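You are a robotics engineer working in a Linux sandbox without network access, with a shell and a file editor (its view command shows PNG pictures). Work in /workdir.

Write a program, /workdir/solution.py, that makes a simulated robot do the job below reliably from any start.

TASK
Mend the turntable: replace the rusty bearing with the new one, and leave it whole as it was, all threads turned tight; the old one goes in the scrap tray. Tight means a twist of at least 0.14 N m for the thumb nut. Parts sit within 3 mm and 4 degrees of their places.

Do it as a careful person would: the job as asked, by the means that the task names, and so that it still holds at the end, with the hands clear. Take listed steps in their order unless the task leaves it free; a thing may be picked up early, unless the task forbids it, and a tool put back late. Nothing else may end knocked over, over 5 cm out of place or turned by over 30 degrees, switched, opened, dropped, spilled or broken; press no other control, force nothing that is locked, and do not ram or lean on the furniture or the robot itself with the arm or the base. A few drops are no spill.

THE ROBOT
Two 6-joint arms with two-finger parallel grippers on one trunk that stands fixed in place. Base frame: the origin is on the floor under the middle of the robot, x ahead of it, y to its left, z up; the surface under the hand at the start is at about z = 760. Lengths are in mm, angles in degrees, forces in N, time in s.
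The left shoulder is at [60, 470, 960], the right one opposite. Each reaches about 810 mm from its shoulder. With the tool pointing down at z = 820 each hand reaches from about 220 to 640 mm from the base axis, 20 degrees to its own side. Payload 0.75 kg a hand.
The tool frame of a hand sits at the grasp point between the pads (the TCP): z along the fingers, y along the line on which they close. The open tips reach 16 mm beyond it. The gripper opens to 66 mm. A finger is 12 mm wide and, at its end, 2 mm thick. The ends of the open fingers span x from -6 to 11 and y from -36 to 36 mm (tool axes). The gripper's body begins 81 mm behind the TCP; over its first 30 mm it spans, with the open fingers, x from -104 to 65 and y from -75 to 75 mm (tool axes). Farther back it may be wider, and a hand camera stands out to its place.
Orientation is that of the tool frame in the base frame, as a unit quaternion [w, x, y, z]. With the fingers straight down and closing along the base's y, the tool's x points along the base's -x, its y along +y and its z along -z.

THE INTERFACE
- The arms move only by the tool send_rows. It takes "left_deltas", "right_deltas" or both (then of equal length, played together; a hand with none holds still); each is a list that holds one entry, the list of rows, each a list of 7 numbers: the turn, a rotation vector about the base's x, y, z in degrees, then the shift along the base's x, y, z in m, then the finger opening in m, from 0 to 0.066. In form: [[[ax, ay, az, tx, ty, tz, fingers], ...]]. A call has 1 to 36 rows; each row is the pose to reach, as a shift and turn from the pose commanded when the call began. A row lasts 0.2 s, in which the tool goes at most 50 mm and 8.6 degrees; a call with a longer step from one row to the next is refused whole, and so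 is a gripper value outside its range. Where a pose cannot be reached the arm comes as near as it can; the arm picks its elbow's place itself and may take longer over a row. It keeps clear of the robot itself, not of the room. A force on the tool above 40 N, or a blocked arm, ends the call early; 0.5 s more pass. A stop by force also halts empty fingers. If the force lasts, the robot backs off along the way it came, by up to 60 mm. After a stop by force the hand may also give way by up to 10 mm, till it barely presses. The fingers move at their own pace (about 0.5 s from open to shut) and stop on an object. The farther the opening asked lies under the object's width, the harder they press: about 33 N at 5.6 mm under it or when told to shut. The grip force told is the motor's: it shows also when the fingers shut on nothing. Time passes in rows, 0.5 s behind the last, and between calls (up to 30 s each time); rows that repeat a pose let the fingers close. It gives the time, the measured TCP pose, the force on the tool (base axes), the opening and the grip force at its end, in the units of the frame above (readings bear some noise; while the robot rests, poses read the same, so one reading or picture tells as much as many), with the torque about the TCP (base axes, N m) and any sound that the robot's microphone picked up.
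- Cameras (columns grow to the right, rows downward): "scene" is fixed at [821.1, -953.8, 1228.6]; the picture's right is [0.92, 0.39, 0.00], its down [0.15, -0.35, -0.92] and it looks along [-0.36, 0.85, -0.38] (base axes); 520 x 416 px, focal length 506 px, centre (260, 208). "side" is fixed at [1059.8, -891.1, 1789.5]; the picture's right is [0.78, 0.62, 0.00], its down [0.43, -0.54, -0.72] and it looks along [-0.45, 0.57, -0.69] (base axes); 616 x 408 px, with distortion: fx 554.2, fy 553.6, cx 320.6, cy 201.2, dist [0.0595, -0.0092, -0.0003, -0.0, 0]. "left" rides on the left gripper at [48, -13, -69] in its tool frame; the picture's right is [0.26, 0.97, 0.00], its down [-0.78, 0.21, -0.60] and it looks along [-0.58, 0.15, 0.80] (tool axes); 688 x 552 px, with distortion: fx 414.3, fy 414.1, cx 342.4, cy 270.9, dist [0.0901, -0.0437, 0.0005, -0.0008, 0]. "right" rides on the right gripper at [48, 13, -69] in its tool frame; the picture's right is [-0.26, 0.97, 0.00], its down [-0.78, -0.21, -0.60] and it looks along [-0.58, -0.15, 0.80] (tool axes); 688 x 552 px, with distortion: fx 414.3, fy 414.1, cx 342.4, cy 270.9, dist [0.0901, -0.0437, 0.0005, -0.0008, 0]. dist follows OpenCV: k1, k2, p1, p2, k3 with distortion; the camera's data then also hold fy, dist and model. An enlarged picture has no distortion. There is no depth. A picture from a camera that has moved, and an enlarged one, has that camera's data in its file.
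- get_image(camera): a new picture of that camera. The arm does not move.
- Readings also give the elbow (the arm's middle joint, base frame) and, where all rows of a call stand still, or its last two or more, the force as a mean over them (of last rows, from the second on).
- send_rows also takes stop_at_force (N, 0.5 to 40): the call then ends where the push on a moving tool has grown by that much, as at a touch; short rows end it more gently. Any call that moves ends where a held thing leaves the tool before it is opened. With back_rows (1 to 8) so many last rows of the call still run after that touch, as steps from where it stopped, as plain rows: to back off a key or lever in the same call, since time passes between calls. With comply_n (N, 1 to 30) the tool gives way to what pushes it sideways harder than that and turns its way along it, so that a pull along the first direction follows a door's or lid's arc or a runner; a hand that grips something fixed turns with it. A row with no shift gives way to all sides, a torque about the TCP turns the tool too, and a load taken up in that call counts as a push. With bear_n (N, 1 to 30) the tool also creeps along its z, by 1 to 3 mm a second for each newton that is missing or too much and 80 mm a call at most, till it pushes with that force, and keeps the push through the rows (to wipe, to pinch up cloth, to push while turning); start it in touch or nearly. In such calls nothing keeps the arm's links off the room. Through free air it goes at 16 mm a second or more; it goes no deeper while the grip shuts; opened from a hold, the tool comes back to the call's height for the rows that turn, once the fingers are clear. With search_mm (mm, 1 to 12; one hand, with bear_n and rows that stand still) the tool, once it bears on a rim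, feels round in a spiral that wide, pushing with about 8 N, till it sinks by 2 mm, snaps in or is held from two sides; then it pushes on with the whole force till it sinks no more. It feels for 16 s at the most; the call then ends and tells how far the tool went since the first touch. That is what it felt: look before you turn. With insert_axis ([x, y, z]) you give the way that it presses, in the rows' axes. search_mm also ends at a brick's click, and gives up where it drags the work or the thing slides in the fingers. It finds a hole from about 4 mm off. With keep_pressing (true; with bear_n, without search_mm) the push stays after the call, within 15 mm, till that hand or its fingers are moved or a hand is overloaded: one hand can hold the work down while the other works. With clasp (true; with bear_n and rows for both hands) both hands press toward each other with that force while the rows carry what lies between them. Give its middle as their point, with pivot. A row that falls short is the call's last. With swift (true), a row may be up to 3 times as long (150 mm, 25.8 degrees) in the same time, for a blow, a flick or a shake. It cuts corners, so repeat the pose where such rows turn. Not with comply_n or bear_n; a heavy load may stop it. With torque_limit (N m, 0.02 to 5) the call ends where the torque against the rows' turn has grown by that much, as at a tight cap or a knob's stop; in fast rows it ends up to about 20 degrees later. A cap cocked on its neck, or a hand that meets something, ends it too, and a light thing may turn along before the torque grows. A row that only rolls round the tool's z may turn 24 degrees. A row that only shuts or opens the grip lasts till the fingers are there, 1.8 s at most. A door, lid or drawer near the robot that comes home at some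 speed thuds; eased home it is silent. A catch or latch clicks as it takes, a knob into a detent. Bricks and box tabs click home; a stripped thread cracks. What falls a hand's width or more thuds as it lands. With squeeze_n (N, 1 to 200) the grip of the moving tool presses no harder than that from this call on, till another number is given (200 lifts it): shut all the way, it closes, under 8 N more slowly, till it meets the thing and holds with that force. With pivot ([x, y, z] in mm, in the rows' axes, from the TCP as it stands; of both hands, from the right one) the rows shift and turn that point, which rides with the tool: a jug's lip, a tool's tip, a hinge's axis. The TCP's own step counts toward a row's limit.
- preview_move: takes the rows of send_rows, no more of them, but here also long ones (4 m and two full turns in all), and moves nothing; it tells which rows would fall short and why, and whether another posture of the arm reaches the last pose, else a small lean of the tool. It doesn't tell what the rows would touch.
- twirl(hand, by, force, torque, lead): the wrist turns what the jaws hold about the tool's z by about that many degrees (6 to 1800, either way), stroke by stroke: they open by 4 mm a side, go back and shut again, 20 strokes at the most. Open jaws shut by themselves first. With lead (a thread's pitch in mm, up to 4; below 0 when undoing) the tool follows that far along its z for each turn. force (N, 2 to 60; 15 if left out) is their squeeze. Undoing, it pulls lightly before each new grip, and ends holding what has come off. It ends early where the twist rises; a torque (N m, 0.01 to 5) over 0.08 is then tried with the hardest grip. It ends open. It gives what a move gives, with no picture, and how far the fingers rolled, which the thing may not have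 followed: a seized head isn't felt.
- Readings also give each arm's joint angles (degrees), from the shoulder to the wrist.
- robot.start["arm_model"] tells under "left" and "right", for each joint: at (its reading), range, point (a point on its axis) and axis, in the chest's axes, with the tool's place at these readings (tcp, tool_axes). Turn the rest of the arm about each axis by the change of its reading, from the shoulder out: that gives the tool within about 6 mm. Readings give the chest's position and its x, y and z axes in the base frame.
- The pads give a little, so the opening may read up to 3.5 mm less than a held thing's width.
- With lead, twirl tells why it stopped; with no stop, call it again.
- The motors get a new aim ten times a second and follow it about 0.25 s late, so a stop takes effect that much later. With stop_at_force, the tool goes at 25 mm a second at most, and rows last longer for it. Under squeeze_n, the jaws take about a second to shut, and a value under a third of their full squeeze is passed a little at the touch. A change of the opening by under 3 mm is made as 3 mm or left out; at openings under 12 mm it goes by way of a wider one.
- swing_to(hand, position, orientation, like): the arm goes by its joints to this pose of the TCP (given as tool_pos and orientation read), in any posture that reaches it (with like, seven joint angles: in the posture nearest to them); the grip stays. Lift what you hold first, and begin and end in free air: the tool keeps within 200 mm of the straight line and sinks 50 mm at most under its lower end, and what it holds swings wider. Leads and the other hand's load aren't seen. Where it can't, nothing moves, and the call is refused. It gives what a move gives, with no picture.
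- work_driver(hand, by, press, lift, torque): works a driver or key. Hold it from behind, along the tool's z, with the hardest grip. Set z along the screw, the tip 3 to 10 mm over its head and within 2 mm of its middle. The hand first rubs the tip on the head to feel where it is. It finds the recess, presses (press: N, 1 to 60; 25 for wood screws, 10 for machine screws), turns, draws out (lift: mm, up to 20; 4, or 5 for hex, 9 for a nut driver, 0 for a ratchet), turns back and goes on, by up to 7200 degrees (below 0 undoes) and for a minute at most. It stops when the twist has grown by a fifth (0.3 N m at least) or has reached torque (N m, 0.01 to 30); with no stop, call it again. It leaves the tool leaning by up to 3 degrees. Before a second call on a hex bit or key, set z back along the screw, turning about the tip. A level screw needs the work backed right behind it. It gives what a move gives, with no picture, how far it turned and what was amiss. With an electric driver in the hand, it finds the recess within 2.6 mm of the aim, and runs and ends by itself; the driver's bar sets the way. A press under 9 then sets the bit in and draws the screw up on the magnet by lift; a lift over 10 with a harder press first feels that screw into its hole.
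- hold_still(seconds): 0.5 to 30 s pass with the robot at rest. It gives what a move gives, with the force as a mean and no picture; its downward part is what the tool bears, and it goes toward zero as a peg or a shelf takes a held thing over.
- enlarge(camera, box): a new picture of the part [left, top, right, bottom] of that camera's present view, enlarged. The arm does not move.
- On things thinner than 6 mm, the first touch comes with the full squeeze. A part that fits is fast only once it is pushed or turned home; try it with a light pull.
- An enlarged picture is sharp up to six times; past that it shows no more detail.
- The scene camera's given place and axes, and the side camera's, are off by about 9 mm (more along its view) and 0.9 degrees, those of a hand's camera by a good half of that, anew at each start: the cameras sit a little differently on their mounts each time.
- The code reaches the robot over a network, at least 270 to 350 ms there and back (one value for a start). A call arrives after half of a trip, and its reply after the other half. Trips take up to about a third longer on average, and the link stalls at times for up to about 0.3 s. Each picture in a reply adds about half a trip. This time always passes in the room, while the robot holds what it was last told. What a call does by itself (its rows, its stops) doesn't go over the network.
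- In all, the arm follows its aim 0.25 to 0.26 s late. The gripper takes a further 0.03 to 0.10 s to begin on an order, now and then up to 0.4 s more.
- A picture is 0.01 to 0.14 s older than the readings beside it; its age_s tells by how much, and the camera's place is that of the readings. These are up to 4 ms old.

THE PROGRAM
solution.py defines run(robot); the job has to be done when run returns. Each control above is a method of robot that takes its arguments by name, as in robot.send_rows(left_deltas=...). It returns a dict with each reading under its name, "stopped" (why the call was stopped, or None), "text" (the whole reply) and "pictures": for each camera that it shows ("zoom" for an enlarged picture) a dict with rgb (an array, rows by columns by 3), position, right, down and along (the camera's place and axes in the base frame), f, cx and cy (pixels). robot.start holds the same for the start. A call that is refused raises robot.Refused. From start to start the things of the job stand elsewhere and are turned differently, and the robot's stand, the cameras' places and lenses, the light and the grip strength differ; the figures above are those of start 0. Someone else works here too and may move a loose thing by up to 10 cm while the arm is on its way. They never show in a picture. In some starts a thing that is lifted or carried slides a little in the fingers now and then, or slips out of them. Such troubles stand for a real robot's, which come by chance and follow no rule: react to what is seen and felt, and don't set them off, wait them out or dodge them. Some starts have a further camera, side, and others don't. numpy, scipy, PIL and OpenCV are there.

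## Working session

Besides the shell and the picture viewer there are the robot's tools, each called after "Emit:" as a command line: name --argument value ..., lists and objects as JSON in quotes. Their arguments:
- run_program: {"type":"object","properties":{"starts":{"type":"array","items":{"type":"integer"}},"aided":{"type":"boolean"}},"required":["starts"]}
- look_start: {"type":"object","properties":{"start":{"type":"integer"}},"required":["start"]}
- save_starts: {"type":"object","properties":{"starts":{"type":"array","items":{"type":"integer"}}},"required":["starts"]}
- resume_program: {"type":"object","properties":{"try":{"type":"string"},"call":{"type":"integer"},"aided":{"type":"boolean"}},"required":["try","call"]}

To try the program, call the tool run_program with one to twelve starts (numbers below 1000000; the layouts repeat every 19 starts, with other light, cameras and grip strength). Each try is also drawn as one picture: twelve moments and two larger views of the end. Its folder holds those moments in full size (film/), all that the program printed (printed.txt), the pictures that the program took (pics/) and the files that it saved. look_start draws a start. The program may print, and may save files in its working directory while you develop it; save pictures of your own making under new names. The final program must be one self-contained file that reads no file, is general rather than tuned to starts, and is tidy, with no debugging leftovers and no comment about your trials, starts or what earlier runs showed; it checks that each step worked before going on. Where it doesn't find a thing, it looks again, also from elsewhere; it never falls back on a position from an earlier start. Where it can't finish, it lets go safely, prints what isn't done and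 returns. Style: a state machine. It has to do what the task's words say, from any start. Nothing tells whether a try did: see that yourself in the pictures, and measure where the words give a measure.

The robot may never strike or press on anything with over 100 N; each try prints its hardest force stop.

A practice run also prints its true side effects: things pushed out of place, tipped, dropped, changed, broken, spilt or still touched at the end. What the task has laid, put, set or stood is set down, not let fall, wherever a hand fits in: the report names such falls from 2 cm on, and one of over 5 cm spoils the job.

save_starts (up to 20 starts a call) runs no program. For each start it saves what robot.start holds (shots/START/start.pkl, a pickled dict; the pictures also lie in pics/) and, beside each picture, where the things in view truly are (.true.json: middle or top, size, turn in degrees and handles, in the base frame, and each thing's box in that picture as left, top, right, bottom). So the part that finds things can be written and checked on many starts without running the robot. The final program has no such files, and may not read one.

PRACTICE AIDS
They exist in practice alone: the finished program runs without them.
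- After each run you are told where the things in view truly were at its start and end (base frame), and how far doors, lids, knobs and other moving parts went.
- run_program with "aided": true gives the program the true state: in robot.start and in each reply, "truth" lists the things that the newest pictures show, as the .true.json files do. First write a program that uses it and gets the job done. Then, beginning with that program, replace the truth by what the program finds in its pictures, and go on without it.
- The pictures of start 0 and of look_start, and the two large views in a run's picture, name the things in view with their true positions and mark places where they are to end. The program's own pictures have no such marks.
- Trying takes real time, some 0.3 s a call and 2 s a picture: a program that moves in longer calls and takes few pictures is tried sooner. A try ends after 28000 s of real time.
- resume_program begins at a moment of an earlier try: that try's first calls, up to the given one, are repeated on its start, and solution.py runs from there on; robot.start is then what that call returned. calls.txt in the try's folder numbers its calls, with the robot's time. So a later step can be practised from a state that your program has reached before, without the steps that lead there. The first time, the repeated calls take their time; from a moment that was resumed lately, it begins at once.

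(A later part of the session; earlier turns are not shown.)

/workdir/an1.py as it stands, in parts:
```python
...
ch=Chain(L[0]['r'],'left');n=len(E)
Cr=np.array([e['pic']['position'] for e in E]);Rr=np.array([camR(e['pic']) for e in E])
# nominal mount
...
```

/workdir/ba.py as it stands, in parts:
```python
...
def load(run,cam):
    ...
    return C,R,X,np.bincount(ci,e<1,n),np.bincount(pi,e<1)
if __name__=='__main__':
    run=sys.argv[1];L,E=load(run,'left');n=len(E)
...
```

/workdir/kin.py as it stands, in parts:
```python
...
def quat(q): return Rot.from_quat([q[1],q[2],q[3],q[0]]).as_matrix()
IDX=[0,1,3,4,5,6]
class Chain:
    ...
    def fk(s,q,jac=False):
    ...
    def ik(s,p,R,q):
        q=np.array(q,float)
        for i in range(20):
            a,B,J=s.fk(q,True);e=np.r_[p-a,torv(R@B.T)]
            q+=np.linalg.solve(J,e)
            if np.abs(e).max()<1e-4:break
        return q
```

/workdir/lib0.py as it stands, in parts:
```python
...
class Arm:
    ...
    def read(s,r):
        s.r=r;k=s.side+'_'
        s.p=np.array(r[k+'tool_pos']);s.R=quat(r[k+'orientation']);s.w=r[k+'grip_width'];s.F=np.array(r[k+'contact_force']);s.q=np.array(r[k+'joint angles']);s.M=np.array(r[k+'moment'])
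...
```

View /workdir/tmp/a.png

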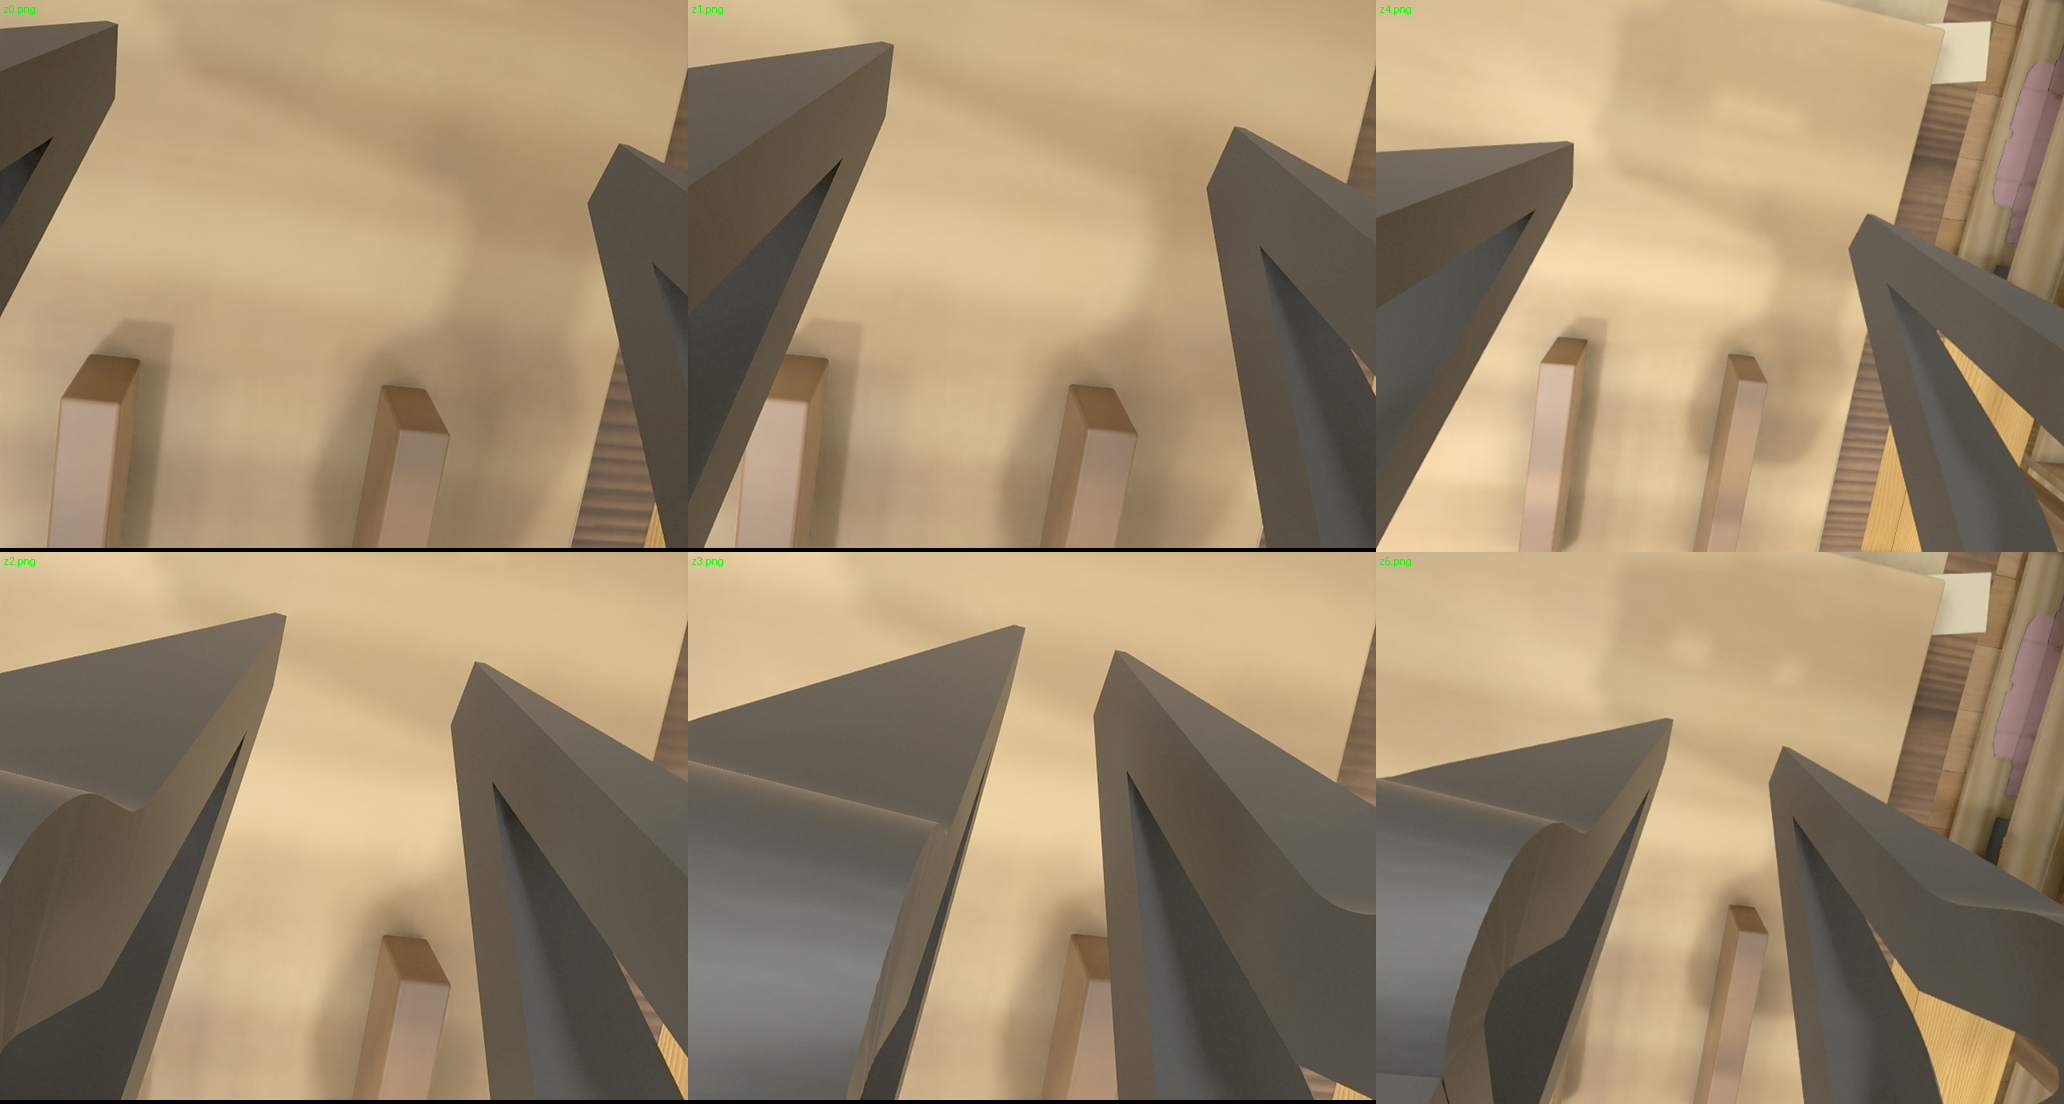

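```bash
cd /workdir; mkdir -p src; cat > src/a_geom.py <<'E'
import cv2
import numpy as np
from scipy.spatial.transform import Rotation

UP = np.array([0.0, 0.0, 1.0])


# ---------------------------------------------------------------- geometry

def turn(vector):
    """Rotation matrix of a rotation vector in degrees."""
    return cv2.Rodrigues(np.radians(np.asarray(vector, float)))[0]


def turn_vector(matrix):
    return Rotation.from_matrix(matrix).as_rotvec(degrees=True)


def unit(vector):
    return vector / np.linalg.norm(vector, axis=-1, keepdims=True)


def heading(degrees):
    return np.array([np.cos(np.radians(degrees)), np.sin(np.radians(degrees)), 0.0])


def bearing_of(vector):
    return np.degrees(np.arctan2(vector[1], vector[0]))


def angle_between(a, b):
    return np.degrees(np.arccos(np.clip(unit(a) @ unit(b), -1, 1)))


def turn_onto(a, b):
    """The smallest rotation that takes direction a to direction b."""
    axis = np.cross(a, b)
    return turn(axis / max(np.linalg.norm(axis), 1e-12) * angle_between(a, b))


def at_height(point, z):
    return np.array([point[0], point[1], z], float)


def gap(a, b):
    """Horizontal distance of two points."""
    return float(np.hypot(a[0] - b[0], a[1] - b[1]))


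def pointing_down(yaw, lean=0.0):
    """Tool axes with the fingers down and the camera looking towards yaw; lean tips the fingers that way."""
    return turn([0, 0, yaw]) @ turn([0, -lean, 0]) @ np.diag([-1.0, 1.0, -1.0])


class Pose:
    """A rigid frame: origin p and axes R (columns)."""

    def __init__(self, p, R=np.eye(3)):
        self.p, self.R = np.array(p, float), np.array(R, float)

    def __mul__(self, other):
        return Pose(self.to_outer(other.p), self.R @ other.R)

    def inverse(self):
        return Pose(-self.p @ self.R, self.R.T)

    def to_outer(self, points):
        return points @ self.R.T + self.p

    def to_inner(self, points):
        return (points - self.p) @ self.R

    def shifted(self, offset):
        return Pose(self.p + offset, self.R)

    def towards(self, other, share):
        return Pose(self.p + share * (other.p - self.p), turn(share * turn_vector(other.R @ self.R.T)) @ self.R)

    @property
    def axis(self):
        return self.R[:, 2]
E
cat > src/b_view.py <<'E'


# ---------------------------------------------------------------- pictures

class View:
    """One picture with its lens. Points are given in the camera's own frame."""

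    def __init__(self, picture):
        self.rgb = np.asarray(picture["rgb"], np.float32)
        self.height, self.width = self.rgb.shape[:2]
        self.focal = np.array([picture["f"], picture.get("fy", picture["f"])], float)
        self.centre = np.array([picture["cx"], picture["cy"]], float) - 0.5
        self.dist = np.array(picture.get("dist", np.zeros(5)), float)
        axes = np.array([picture["right"], picture["down"], picture["along"]], float).T
        self.stated = self.pose = Pose(picture["position"], Rotation.from_matrix(axes).as_matrix())
        self.tone = cv2.GaussianBlur(100 * np.log(self.rgb + 25), (0, 0), 0.8)
        self.hidden = np.zeros((self.height, self.width), np.uint8)
        self.fields = {}

    def pixels(self, points):
        xy = np.clip(points[..., :2] / np.maximum(points[..., 2:], 1.0), -3, 3)
        k1, k2, p1, p2, k3 = self.dist
        x, y = xy[..., 0], xy[..., 1]
        r2 = np.minimum(x * x + y * y, 1.5)
        gain = 1 + r2 * (k1 + r2 * (k2 + r2 * k3))
        bent = np.stack([x * gain + 2 * p1 * x * y + p2 * (r2 + 2 * x * x),
                         y * gain + p1 * (r2 + 2 * y * y) + 2 * p2 * x * y], -1)
        return bent * self.focal + self.centre

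    def project(self, points):
        """Pixels of points in the base frame."""
        return self.pixels(self.pose.to_inner(np.asarray(points, float)))

    def on_level(self, pixel, z):
        """The point at height z that is seen at a pixel."""
        lens = np.array([[self.focal[0], 0, self.centre[0]], [0, self.focal[1], self.centre[1]], [0, 0, 1]])
        xy = cv2.undistortPoints(np.array(pixel, float).reshape(1, 1, 2), lens, self.dist).ravel()
        ray = self.pose.R @ np.append(xy, 1)
        return self.pose.p + ray * (z - self.pose.p[2]) / min(ray[2], -1e-3)

    @staticmethod
    def sample(image, pixels, mode=cv2.INTER_LINEAR, outside=0):
        flat = np.asarray(pixels, np.float32).reshape(-1, 2)
        grid = np.pad(flat, ((0, -len(flat) % 1024), (0, 0))).reshape(-1, 1024, 2)
        found = cv2.remap(image, grid, None, mode, borderValue=outside)
        return found.reshape(-1, *image.shape[2:])[:len(flat)].reshape(pixels.shape[:-1] + image.shape[2:])

    def shows(self, pixels, margin=4):
        inside = np.all((pixels > margin) & (pixels < np.array([self.width, self.height]) - 1 - margin), -1)
        return inside & (self.sample(self.hidden, pixels, cv2.INTER_NEAREST) == 0)

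    def hide(self, points, margin=4):
        """Leaves the hull of some points out of all searches."""
        points = points[points[:, 2] > 3]
        if len(points) > 2:
            hull = cv2.convexHull(np.round(self.pixels(points)).astype(np.int32))
            cv2.fillConvexPoly(self.hidden, hull, 1)
            cv2.polylines(self.hidden, [hull], True, 1, 2 * margin)
            self.fields = {}

    def edge_field(self, blur):
        """The direction of edges as a doubled angle, of length 1 on a clear edge."""
        if blur not in self.fields:
            dx = cv2.Sobel(self.tone, cv2.CV_32F, 1, 0, scale=1 / 8)
            dy = cv2.Sobel(self.tone, cv2.CV_32F, 0, 1, scale=1 / 8)
            xx, yy, xy = (dx * dx).sum(2), (dy * dy).sum(2), (dx * dy).sum(2)
            field = np.dstack([xx - yy, 2 * xy]) / (xx + yy + 16)[..., None] * (self.hidden == 0)[..., None]
            self.fields[blur] = cv2.GaussianBlur(field, (0, 0), blur)
        return self.fields[blur]

    def outline(self, points, tangents):
        pixels = self.pixels(points)
        along = self.pixels(points + 0.1 * tangents) - pixels + 1e-9
        return pixels, unit(np.stack([-along[..., 1], along[..., 0]], -1))

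    def agreement(self, points, tangents, blur):
        """How well the picture's edges run along each of many candidate outlines."""
        pixels, normal = self.outline(points, tangents)
        field = self.sample(self.edge_field(blur), pixels)
        nx, ny = normal[..., 0], normal[..., 1]
        return (field[..., 0] * (nx * nx - ny * ny) + field[..., 1] * 2 * nx * ny).mean(-1)

    def edges_near(self, pixels, normal, reach):
        """Offsets along each normal of the three strongest edges, and their strengths."""
        steps = np.arange(-reach - 1.5, reach + 1.51, 0.5)
        line = pixels[:, None] + steps[:, None] * normal[:, None]
        side = np.stack([normal[:, 1], -normal[:, 0]], -1)[:, None]
        profile = sum(self.sample(self.tone, line + k * side) for k in (-3, -1.5, 0, 1.5, 3)) / 5
        level = np.exp(profile / 100)
        slope = np.linalg.norm(level[:, 4:] - level[:, :-4], axis=2) / 2
        left, mid, right = slope[:, :-2], slope[:, 1:-1], slope[:, 2:]
        offset = steps[3:-3] + 0.25 * (left - right) / np.minimum(left - 2 * mid + right, -1e-6)
        strength = 100 * mid / level[:, 3:-3].mean(2)
        strength *= (mid > left) & (mid >= right) & self.shows(line[:, 3:-3])
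        best = np.argsort(-strength, 1)[:, :3]
        return np.take_along_axis(offset, best, 1), np.take_along_axis(strength, best, 1)

    def fit(self, shape, guess, spread, reaches=(8, 4, 2), prior=None):
        """Fits shape(x) -> (points, tangents) to the edges, with x held to the prior within its spread.

        Returns x, the share of the visible outline that lies on an edge, and the share that is visible.
        """
        x = np.array(guess, float)
        prior = x.copy() if prior is None else prior
        stiffness = np.diag(1 / np.square(np.asarray(spread, float)))
        for reach in reaches:
            points, tangents = shape(x)
            pixels, normal = self.outline(points, tangents)
            visible = self.shows(pixels)
            offset, strength = self.edges_near(pixels, normal, reach)
            trust = strength ** 2 / (strength ** 2 + 16) * (strength > 1.5) * visible[:, None]
            trust *= np.sqrt(strength / (strength[:, :1] + 1e-6))
            slopes = np.stack([((self.pixels(shape(x + step)[0]) - pixels) * normal).sum(1) / 0.01
                               for step in 0.01 * np.eye(len(x))], 1)
            change = np.zeros(len(x))
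            for scale in np.geomspace(0.6 * reach, max(0.6, 0.2 * reach), 6):
                miss = offset - (slopes @ change)[:, None]
                weight = trust / (1 + (miss / scale) ** 2) ** 2
                pick = np.arange(len(miss)), weight.argmax(1)
                miss, weight = miss[pick], weight[pick]
                change += np.linalg.solve(slopes.T @ (weight[:, None] * slopes) + stiffness,
                                          slopes.T @ (weight * miss) + stiffness @ (prior - x - change))
            x += change
        on_edge = (np.abs(miss) < 1.2) & (trust[pick] > 0.15)
        return x, on_edge.sum() / max(visible.sum(), 1), visible.mean()
E
cat > dev.py <<'E'
import glob,pickle,json,os
for f in sorted(glob.glob('/workdir/src/[a-f]_*.py')): exec(compile(open(f).read(),f,'exec'))
np.set_printoptions(suppress=True,precision=2,linewidth=200)
def picture(f):
    p=json.load(open(f[:-4]+'.json'));p['rgb']=cv2.imread(f)[...,::-1].copy();return p
def pics(run): return sorted(glob.glob(run+'/pics/*.png'),key=lambda f:int(os.path.basename(f).split('_')[0]))
def loadrun(run):
    L=pickle.load(open(run+'/log.pkl','rb'));P=[e for e in L if e['kind']=='pic'];F=[f for f in pics(run) if '/000_' not in f]
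    for e,f in zip(P,F): e['file']=f;e['view']=View(picture(f))
    return L,P
def draw(view,ptsets,out=None,gamma=0.8,scale=1):
    im=(255*(view.rgb[...,::-1]/255)**gamma).astype(np.uint8).copy();im[view.hidden>0]//=2
    im=cv2.resize(im,None,fx=scale,fy=scale,interpolation=cv2.INTER_CUBIC)
    for k,P in enumerate(ptsets):
        for u in (view.pixels(P)+0.5)*scale-0.5: cv2.circle(im,(int(u[0]*16),int(u[1]*16)),14,[(0,255,0),(255,0,255),(255,255,0)][k%3],-1,cv2.LINE_AA,4)
    if out: cv2.imwrite(out,im)
    return im
def tile(ims,cols,out,w=None):
    if w: ims=[cv2.resize(i,(w,int(i.shape[0]*w/i.shape[1])),interpolation=cv2.INTER_AREA) for i in ims]
    H=max(i.shape[0] for i in ims);W=max(i.shape[1] for i in ims);M=np.zeros((H*((len(ims)+cols-1)//cols),W*cols,3),np.uint8)
    for k,i in enumerate(ims): M[k//cols*H:k//cols*H+i.shape[0],k%cols*W:k%cols*W+i.shape[1]]=i
    cv2.imwrite(out,M)
E
cat > an2.py <<'E'
from dev import *
def mount0(sg): 
    R=Rotation.from_matrix(np.array([[0.26*sg,0.97,0],[-0.78,0.21*sg,-0.6],[-0.58,0.15*sg,0.8]]).T).as_matrix()
    return Pose([48,-13*sg,-69],R)
def seg(a,b,n):
    t=(np.arange(n)+0.5)[:,None]/n;return a+t*(b-a),np.tile(unit(b-a),(n,1))
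def finger(w,s):
    xa,xb,th,dx1,dy1,dx2,dy2,y0,za=s;P=[];T=[]
    for k in(-1,1):
        A=np.array([xa,w/2+y0,16+za]);B=np.array([xb,w/2+y0,16]);A2=A+[0,th,0]
        for a,b,n in((A2+[dx1*.05,dy1*.05,-1.5],A2+[dx1,dy1,-30],20),(A+(B-A)*.15,B+(A-B)*.15,10),(B+[dx2*.05,dy2*.05,-1.5],B+[dx2,dy2,-30],20)):
            p,t=seg(a,b,n);P.append(p*[1,k,1]);T.append(t*[1,k,1])
    return np.vstack(P),np.vstack(T)
def multi_fit(items,x,spread,reaches,prior=None):
    prior=x.copy() if prior is None else prior;K=np.diag(1/np.square(spread))
    for reach in reaches:
        S=[];O=[];TR=[]
        for v,shape in items:
            p,t=shape(x);u,n=v.outline(p,t);o,st=v.edges_near(u,n,reach);tr=st**2/(st**2+16)*(st>1.5)*v.shows(u)[:,None]*np.sqrt(st/(st[:,:1]+1e-6))
            S.append(np.stack([((v.pixels(shape(x+d)[0])-u)*n).sum(1)/0.01 for d in 0.01*np.eye(len(x))],1));O.append(o);TR.append(tr)
        S=np.vstack(S);O=np.vstack(O);TR=np.vstack(TR);ch=np.zeros(len(x))
        for sc in np.geomspace(0.6*reach,max(0.6,0.2*reach),8):
            m=O-(S@ch)[:,None];w=TR/(1+(m/sc)**2)**2;pk=np.arange(len(m)),w.argmax(1);m,w=m[pk],w[pk]
            H=S.T@(w[:,None]*S)+K;ch+=np.linalg.solve(H,S.T@(w*m)+K@(prior-x-ch))
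        x=x+ch
    ok=TR[pk]>0.15
    print('inl',(np.abs(m[ok])<1.2).mean().round(2),'med',np.median(np.abs(m[ok])).round(2))
    return x,np.sqrt(np.diag(np.linalg.inv(H)))*0.4
if __name__=='__main__':
  for run in ('runs/005_start9','runs/005_start3','runs/005_start13'):
    L,P=loadrun(run)
    for side,sg in(('left',1),('right',-1)):
        E=[e for e in P if e['side']==side and e['tag']=='fing']
        ms=[Pose(e['p'],e['R']).inverse()*e['view'].stated for e in P if e['side']==side];print('stated mount',np.mean([m.p for m in ms],0),np.mean([turn_vector(mount0(sg).R.T@m.R) for m in ms],0))
        M=mount0(sg);s0=np.array([5,-4,1.3,10,7,-8,0,0,0.])
        g=np.stack(np.meshgrid(*[np.arange(-12,12.1,1)]*3),-1).reshape(-1,3);sc=0
        for e in E:
            p,t=finger(e['w'],s0);sc=sc+e['view'].agreement((p[None,::2]-M.p-g[:,None])@M.R,t[None,::2]@M.R,4)
        x=np.r_[g[sc.argmax()],0,0,0,s0]
        def mk(w):
            def sh(x):
                p,t=finger(w,x[6:]);C=Pose(M.p+x[:3],turn(x[3:6])@M.R);return C.to_inner(p),t@C.R
            return sh
        items=[(e['view'],mk(e['w'])) for e in E]
        x,sd=multi_fit(items,x,np.r_[[20]*3,[.4]*3,.01,5,.2,5,5,5,1,1,.3],(30,20,10,5,3,2,2));print(side,[e['w'] for e in E],x)
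        if run.endswith('9') and sg>0: tile([draw(v,[s(x)[0]]) for v,s in items[::2]],2,'tmp/a.png')
E
python3 an2.py
```

```text
stated mount [ 48.54 -12.87 -69.16] [-0.01  0.06  0.1 ]
inl 1.0 med 0.11
left [66.0, 45.0, 25.1, 12.1] [ -6.08   0.14   0.21  -0.66  -0.     0.45   5.    -5.15   1.45   5.95  13.64 -10.3    2.88  -0.15   0.08]
stated mount [ 46.89  13.22 -69.16] [ 0.01 -0.   -0.26]
inl 0.99 med 0.09
right [66.0, 25.4] [ 3.55  9.26 -2.13 -0.05 -0.01 -0.2   5.   -5.05  1.4   6.21 13.5  -9.93  2.72 -0.13  0.06]
stated mount [ 47.42 -13.19 -69.62] [0.06 0.11 0.16]
inl 1.0 med 0.12
left [66.0, 45.0, 25.0, 12.0] [ -9.05   5.46   7.    -0.51  -0.02   0.06   5.    -5.07   1.41   5.83  13.72 -10.58   2.91  -0.04   0.04]
stated mount [ 48.39  12.83 -68.6 ] [ 0.11  0.07 -0.21]
inl 1.0 med 0.12
right [66.0, 24.7] [ -2.81  -5.12  -6.65   0.36  -0.03  -0.35   5.    -5.15   1.35   5.89  13.58 -10.27   2.78   0.03   0.  ]
stated mount [ 48.53 -12.08 -69.32] [0.08 0.07 0.1 ]
inl 1.0 med 0.18
left [66.0, 44.8, 24.8, 12.0] [ -2.37   3.94  -4.69   0.4   -0.02   0.26   5.    -5.2    1.4    5.82  13.7  -10.22   2.83  -0.01   0.03]
stated mount [ 46.4   12.03 -69.07] [ 0.05  0.06 -0.22]
inl 1.0 med 0.12
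right [66.0, 25.6] [-2.56 -0.57 -3.58  0.03 -0.01  0.37  5.   -5.1   1.37  6.16 13.48 -9.95  2.72 -0.1   0.04]
```

View /workdir/tmp/a.png

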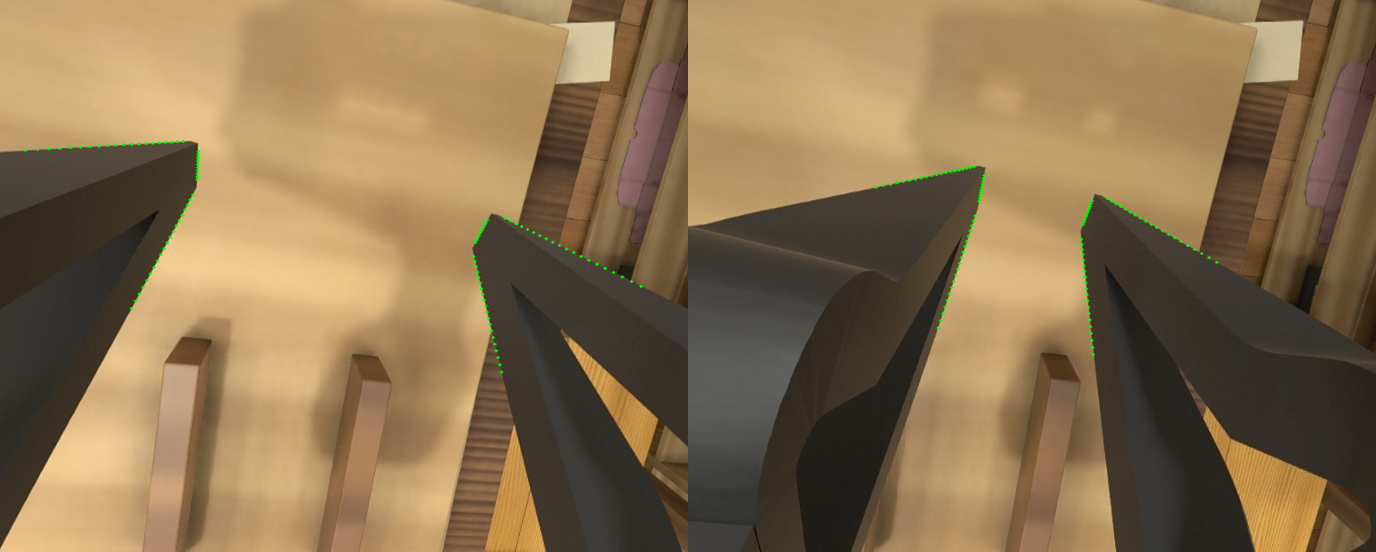

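```bash
cd /workdir; cat > an3.py <<'E'
from dev import *
from an2 import *
from kin import Chain,IDX,quat
for side,sg in(('left',1),('right',-1)):
    ms=[];fs=[]
    for i in range(19):
        s=pickle.load(open(f'shots/{i}/start.pkl','rb'));m=Pose(s[side+'_tool_pos'],quat(s[side+'_orientation'])).inverse()*View(s['pictures'][side]).stated
        ms.append(np.r_[m.p,turn_vector(mount0(sg).R.T@m.R)]);fs.append(s['pictures'][side]['f'])
    print(np.mean(ms,0),np.std(ms,0),fs)
def ring(c,r,n=60,a0=0,a1=360):
    a=np.radians(a0+(np.arange(n)+.5)*(a1-a0)/n);return c+r*np.c_[np.cos(a),np.sin(a),0*a],np.c_[-np.sin(a),np.cos(a),0*a]
s0=np.array([5,-5.1,1.4,6,13.6,-10.2,2.8,-0.05,0.])
MM={'9':[-6.08,0.14,0.21,-0.66,0,0.45],'3':[-9.05,5.46,7,-0.51,-0.02,0.06],'13':[-2.37,3.94,-4.69,0.4,-0.02,0.26]}
ims=[]
for k,mm in MM.items():
    L,P=loadrun('runs/005_start'+k);st=L[0]['r'];ch=Chain(st,'left');c=np.array([t for t in st['truth'] if t['name']=='turntable foot'][0]['centre']);c[2]=878
    M=mount0(1);SM=Pose(st['left_tool_pos'],quat(st['left_orientation'])).inverse()*View(picture(f'runs/005_start{k}/pics/000_left.png')).stated
    E=[e for e in P if e['tag']=='roll'];items=[]
    for e in E:
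        T=e['view'].stated*SM.inverse();q=ch.ik(T.p,T.R,e['q'][IDX]);TM=Pose(M.p+mm[:3],turn(mm[3:])@M.R)
        for sg in(-1,1): e['view'].hide(TM.to_inner(np.array([[5,33,16],[-5,33,16],[5,34.5,16],[16,60,-40],[-26,38,-44],[-26,60,-44],[16,38,-40]])*[1,sg,1]))
        def sh(x,q=q):
            C=Pose(*ch.fk(q+x[:6]))*Pose(M.p+mm[:3]+x[6:9],turn(x[9:12])@turn(mm[3:])@M.R)
            a=[ring(c,x[12],120),ring(c+[0,0,x[15]],x[13],40),ring(c,x[14],40),ring(c+[0,0,x[15]],x[16],20)]
            return C.to_inner(np.vstack([p for p,t in a])),np.vstack([t for p,t in a])@C.R
        items.append((e['view'],sh))
    x=np.r_[[0]*6,2.5,0,0,0,0,0,78,13.5,25.3,0,3.9]
    # coarse init on the middle picture
    v,sh=items[2];p,t=sh(x);g=np.stack(np.meshgrid(np.arange(-24,24.1,1.5),np.arange(-24,24.1,1.5),np.arange(-20,20,2)),-1).reshape(-1,3)
    sc=v.agreement(p[None,::2]+g[:,None],t[None,::2],3);d=g[sc.argmax()];print(d,sc.max())
    q=ch.ik(E[2]['p'],E[2]['R'],E[2]['q'][IDX]);J=ch.fk(q,True)[2][:3];W=np.diag([.3,.5,.5,4,4,4]);x[:6]=W@J.T@np.linalg.solve(J@W@J.T,-v.stated.R@d)
    x,sd=multi_fit(items,x,np.r_[[3]*6,3,1,.01,.3,.3,.3,.01,1,1,1,1],(25,20,14,10,6,4,3,2,2));print(k,'dq',x[:6],'mount',x[6:12],'r',x[12:])
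    ims+=[draw(v,[s(x)[0]]) for v,s in items[::2]]
tile(ims,3,'tmp/a.png',600)
E
python3 an3.py
```

```text
[ 48.01 -12.9  -69.51   0.08   0.09   0.18] [0.84 0.87 0.18 0.08 0.07 0.07] [414.3, 414.3, 414.3, 414.3, 414.3, 414.3, 414.3, 414.3, 414.3, 414.3, 414.3, 414.3, 414.3, 414.3, 414.3, 414.3, 414.3, 414.3, 414.3]
[ 47.67  12.82 -68.84   0.09  -0.04  -0.19] [0.73 0.59 0.21 0.05 0.07 0.05] [414.3, 414.3, 414.3, 414.3, 414.3, 414.3, 414.3, 414.3, 414.3, 414.3, 414.3, 414.3, 414.3, 414.3, 414.3, 414.3, 414.3, 414.3, 414.3]
[-4.5 -3.   0. ] 0.2599057018700085
inl 0.89 med 0.29
9 dq [ 0.37  1.03 -1.72 -2.54  2.02 -3.  ] mount [ 3.   -0.36 -0.   -0.06  0.53  0.05] r [78.   13.79 21.68  0.77  2.87]
[7.5 3.  6. ] 0.2849847540162446
inl 0.93 med 0.4
3 dq [ 0.67 -1.17  1.73  0.1  -2.88  4.4 ] mount [ 2.   -0.82  0.   -0.02  0.38  0.01] r [78.   12.91 21.65  1.56  2.93]
[-3.  0. -2.] 0.2772439675311638
inl 0.96 med 0.3
13 dq [ 0.2   0.6  -0.91 -0.99  0.73  1.24] mount [ 3.02  1.19 -0.   -0.02  0.52 -0.1 ] r [78.   12.85 21.69  1.53  2.86]
```

View /workdir/tmp/a.png

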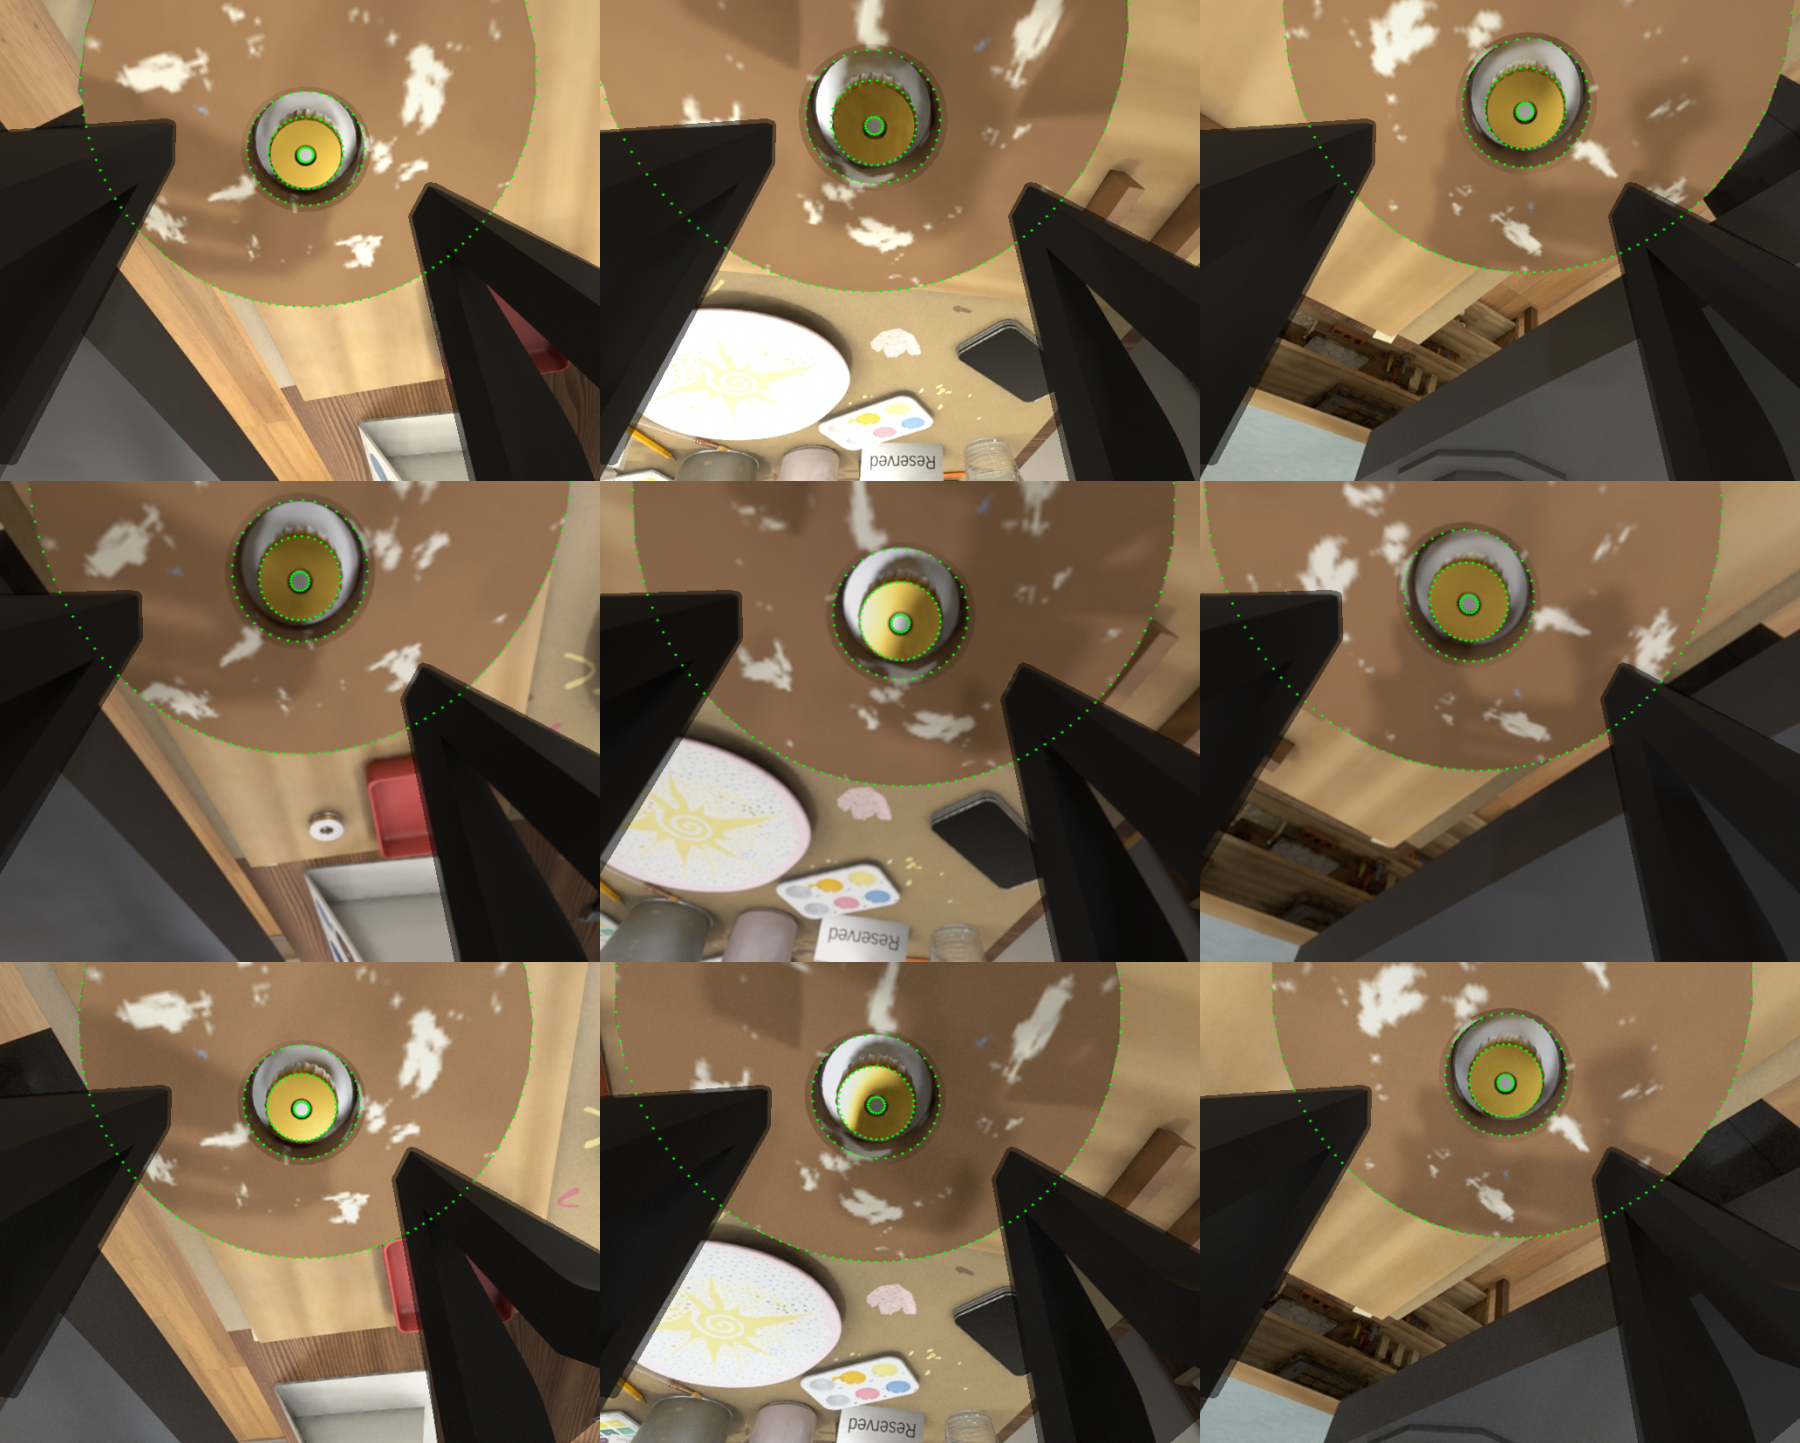

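```bash
cd /workdir; cat > an4.py <<'E'
from dev import *
from an2 import *
from kin import Chain,IDX,quat
for k in ('9','3','13'):
    L,P=loadrun('runs/005_start'+k);st=L[0]['r'];ch=Chain(st,'left')
    SM=Pose(st['left_tool_pos'],quat(st['left_orientation'])).inverse()*View(picture(f'runs/005_start{k}/pics/000_left.png')).stated
    print(k,'start',SM.p,turn_vector(mount0(1).R.T@SM.R), 'tcp off axis',(ch.tcp-ch.pt[5])@ch.R, ch.ax[5]@ch.R)
    for e in P:
        if e['side']!='left' or e['tag']=='fingz':continue
        m=Pose(e['p'],e['R']).inverse()*e['view'].stated;T=Pose(*ch.fk(e['q'][IDX]));m2=T.inverse()*e['view'].stated
        print('  ',e['tag'],m.p,turn_vector(mount0(1).R.T@m.R),'fk',m2.p,turn_vector(mount0(1).R.T@m2.R))
E
python3 an4.py
```

```text
9 start [ 48.93 -13.3  -69.15] [-0.05  0.14  0.16] tcp off axis [ 0.02 -0.08 95.01] [-0. -0. -1.]
   roll [ 46.93 -13.6  -69.46] [0.14 0.22 0.17] fk [ 47.03 -13.51 -69.73] [0.15 0.16 0.16]
   roll [ 48.36 -14.07 -69.48] [0.1  0.17 0.22] fk [ 47.89 -13.86 -69.17] [0.04 0.12 0.21]
   roll [ 49.16 -12.91 -69.34] [-0.05  0.12  0.18] fk [ 48.54 -12.63 -69.17] [-0.02  0.11  0.1 ]
   roll [ 48.81 -11.87 -69.6 ] [-0.07 -0.03  0.06] fk [ 49.03 -11.84 -69.79] [ 0.04 -0.08  0.1 ]
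   roll [ 47.59 -11.58 -69.94] [0.11 0.03 0.  ] fk [ 47.47 -11.87 -70.17] [0.13 0.03 0.06]
   fing [ 48.59 -12.86 -68.98] [-0.    0.05  0.11] fk [ 48.97 -12.94 -69.24] [-0.05  0.    0.17]
   fing [ 48.8  -12.86 -68.96] [-0.07  0.03  0.1 ] fk [ 48.88 -12.82 -69.14] [0.01 0.03 0.17]
   fing [ 48.94 -12.96 -68.78] [-0.05  0.03  0.07] fk [ 48.93 -12.91 -69.17] [-0.04 -0.01  0.11]
   fing [ 48.85 -12.86 -68.82] [-0.04  0.03  0.06] fk [ 48.8  -12.81 -68.82] [0.04 0.04 0.12]
3 start [ 47.32 -13.5  -69.46] [0.11 0.11 0.24] tcp off axis [-0.05 -0.03 95.01] [-0.  0. -1.]
   roll [ 47.41 -11.62 -69.57] [ 0.17 -0.01  0.15] fk [ 47.56 -11.11 -69.79] [0.13 0.01 0.23]
   roll [ 46.68 -12.79 -69.57] [0.15 0.19 0.23] fk [ 46.63 -12.67 -69.44] [0.13 0.09 0.26]
   roll [ 47.29 -13.15 -69.63] [0.09 0.09 0.18] fk [ 47.15 -13.33 -69.58] [0.02 0.1  0.13]
   roll [ 48.15 -13.27 -69.64] [-0.01 -0.03  0.13] fk [ 48.45 -13.36 -69.1 ] [-0.04  0.13  0.21]
   roll [ 48.84 -12.66 -69.66] [ 0.02 -0.02  0.04] fk [ 49.   -12.39 -69.41] [ 0.01 -0.    0.13]
   fing [ 47.44 -13.7  -69.57] [0.01 0.14 0.24] fk [ 47.2  -13.29 -69.88] [0.05 0.12 0.15]
   fing [ 47.14 -13.32 -69.68] [0.09 0.11 0.18] fk [ 47.54 -13.34 -69.52] [0.08 0.18 0.24]
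   fing [ 47.16 -13.38 -69.56] [0.05 0.16 0.1 ] fk [ 47.11 -13.66 -69.55] [0.03 0.09 0.16]
   fing [ 47.38 -13.58 -69.56] [0.01 0.19 0.15] fk [ 47.35 -13.31 -69.63] [-0.01  0.12  0.21]
13 start [ 48.62 -11.58 -69.48] [0.14 0.16 0.22] tcp off axis [ 0.06 -0.01 95.01] [-0. -0. -1.]
   roll [ 48.03 -14.33 -69.52] [0.15 0.1  0.11] fk [ 48.42 -14.08 -69.39] [0.09 0.06 0.07]
   roll [ 48.98 -12.95 -69.52] [0.02 0.13 0.14] fk [ 49.   -12.55 -69.81] [0.03 0.08 0.11]
   roll [ 48.81 -11.9  -69.44] [0.04 0.14 0.13] fk [ 48.52 -11.69 -69.32] [0.04 0.09 0.2 ]
   roll [ 47.44 -11.34 -69.68] [0.04 0.03 0.2 ] fk [ 47.31 -11.35 -69.71] [0.12 0.07 0.13]
   roll [ 46.09 -12.28 -69.53] [0.14 0.07 0.14] fk [ 46.35 -12.12 -69.39] [0.08 0.04 0.17]
   fing [ 49.15 -11.73 -69.2 ] [0.11 0.1  0.11] fk [ 49.08 -11.8  -69.15] [0.04 0.03 0.16]
   fing [ 48.92 -11.82 -69.19] [0.06 0.04 0.09] fk [ 48.66 -11.99 -69.14] [0.08 0.09 0.08]
   fing [ 48.88 -11.82 -69.1 ] [0.08 0.04 0.07] fk [ 48.57 -11.89 -69.34] [0.   0.05 0.02]
   fing [ 48.97 -11.82 -69.06] [0.1  0.05 0.05] fk [ 49.05 -12.07 -68.81] [0.09 0.09 0.13]
```

```bash
cd /workdir; cat > an3.py <<'E'
from dev import *
from an2 import *
from kin import Chain,IDX,quat
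def ring(c,r,n=60,a0=0,a1=360):
    a=np.radians(a0+(np.arange(n)+.5)*(a1-a0)/n);return c+r*np.c_[np.cos(a),np.sin(a),0*a],np.c_[-np.sin(a),np.cos(a),0*a]
MM={'9':([-6.08,0.14,0.21,-0.66,0,0.45],[0.37,1.03,-1.72,-2.54,2.02,-3.]),'3':([-9.05,5.46,7,-0.51,-0.02,0.06],[0.67,-1.17,1.73,0.1,-2.88,4.4]),'13':([-2.37,3.94,-4.69,0.4,-0.02,0.26],[0.2,0.6,-0.91,-0.99,0.73,1.24])}
for k,(mm,dq) in MM.items():
    L,P=loadrun('runs/005_start'+k);st=L[0]['r'];ch=Chain(st,'left');c=np.array([t for t in st['truth'] if t['name']=='turntable foot'][0]['centre']);c[2]=878
    c0=View(picture(f'runs/005_start{k}/pics/000_left.png')).stated
    SM=Pose([47.85,-12.85,-69.2],ch.R.T@c0.R);bias=c0.p-(Pose(ch.tcp,ch.R)*SM).p;print('bias',bias)
    items=[];mt=lambda x:Pose(SM.p+x[6:9],turn(x[9:12])@SM.R)
    for e in P:
        if e['side']!='left':continue
        if e['tag']=='roll':
            T=e['view'].stated.shifted(-bias)*SM.inverse();q=ch.ik(T.p,T.R,e['q'][IDX]);TM=Pose(mount0(1).p+mm[:3],turn(mm[3:])@mount0(1).R)
            for sg in(-1,1): e['view'].hide(TM.to_inner(np.array([[5,33,16],[-5,33,16],[5,34.5,16],[16,60,-40],[-26,38,-44],[-26,60,-44],[16,38,-40]])*[1,sg,1]))
            def sh(x,q=q):
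                C=Pose(*ch.fk(q+x[:6]))*mt(x)
                a=[ring(c,77.9,120),ring(c+[x[17],x[18],x[15]],x[13],40),ring(c+[0,0,x[12]],x[14],40),ring(c+[x[17],x[18],x[19]],x[16],20)]
                return C.to_inner(np.vstack([p for p,t in a])),np.vstack([t for p,t in a])@C.R
        else:
            def sh(x,w=e['w']):
                p,t=finger(w,x[20:]);C=mt(x);return C.to_inner(p),t@C.R
        items.append((e['view'],sh))
    x=np.r_[dq,np.array(mm)+[2.5,0,0,0,.5,0],0,13,21.7,1,2.9,0,0,0,8.2,-1.9,1.4,5.8,13.6,-10.5,2.8,0,0]
    x,sd=multi_fit(items,x,np.r_[[3]*6,[9]*3,[1]*3,2,1,1,1,1,.5,.5,2,3,3,.2,3,3,3,1,1,1],(14,10,6,4,3,2,2));print(k,'dq',x[:6],'mount',x[6:12],'r',x[12:20],'\n fing',x[20:],sd[20:])
E
python3 an3.py
```

```text
bias [-1.12 -0.36  0.21]
inl 0.99 med 0.16
9 dq [ 0.49  0.95 -1.53 -2.54  1.9  -3.3 ] mount [-3.36 -0.07  0.25 -0.55  0.34  0.38] r [-0.77 12.92 21.79  1.13  2.88  0.02  0.    0.2 ] 
 fing [  8.07  -1.97   1.66   5.78  13.47 -10.67   2.94  -0.17   0.22] [0.07 0.07 0.06 0.05 0.1  0.06 0.02 0.01 0.1 ]
bias [ 0.58 -0.79  0.11]
inl 0.98 med 0.21
3 dq [ 0.68 -0.84  1.25  0.05 -2.7   6.93] mount [-6.73  5.26  7.02 -0.34  0.25 -0.05] r [ 0.16 12.84 21.58  2.1   2.93  0.04 -0.05  1.14] 
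 fing [  7.68  -2.35   1.6    5.53  13.85 -10.94   2.99  -0.08   0.04] [0.09 0.09 0.06 0.06 0.13 0.07 0.02 0.01 0.09]
bias [-0.89  1.17  0.33]
inl 0.98 med 0.22
13 dq [ 0.19  0.25 -0.19 -0.93  0.4   3.31] mount [ 0.49  4.03 -4.8   0.66  0.15  0.22] r [-0.51 12.9  21.75  1.34  2.87  0.    0.04  0.42] 
 fing [  8.    -2.16   1.55   5.87  13.16 -10.18   2.78   0.02   0.11] [0.09 0.09 0.06 0.06 0.13 0.1  0.03 0.01 0.12]
```

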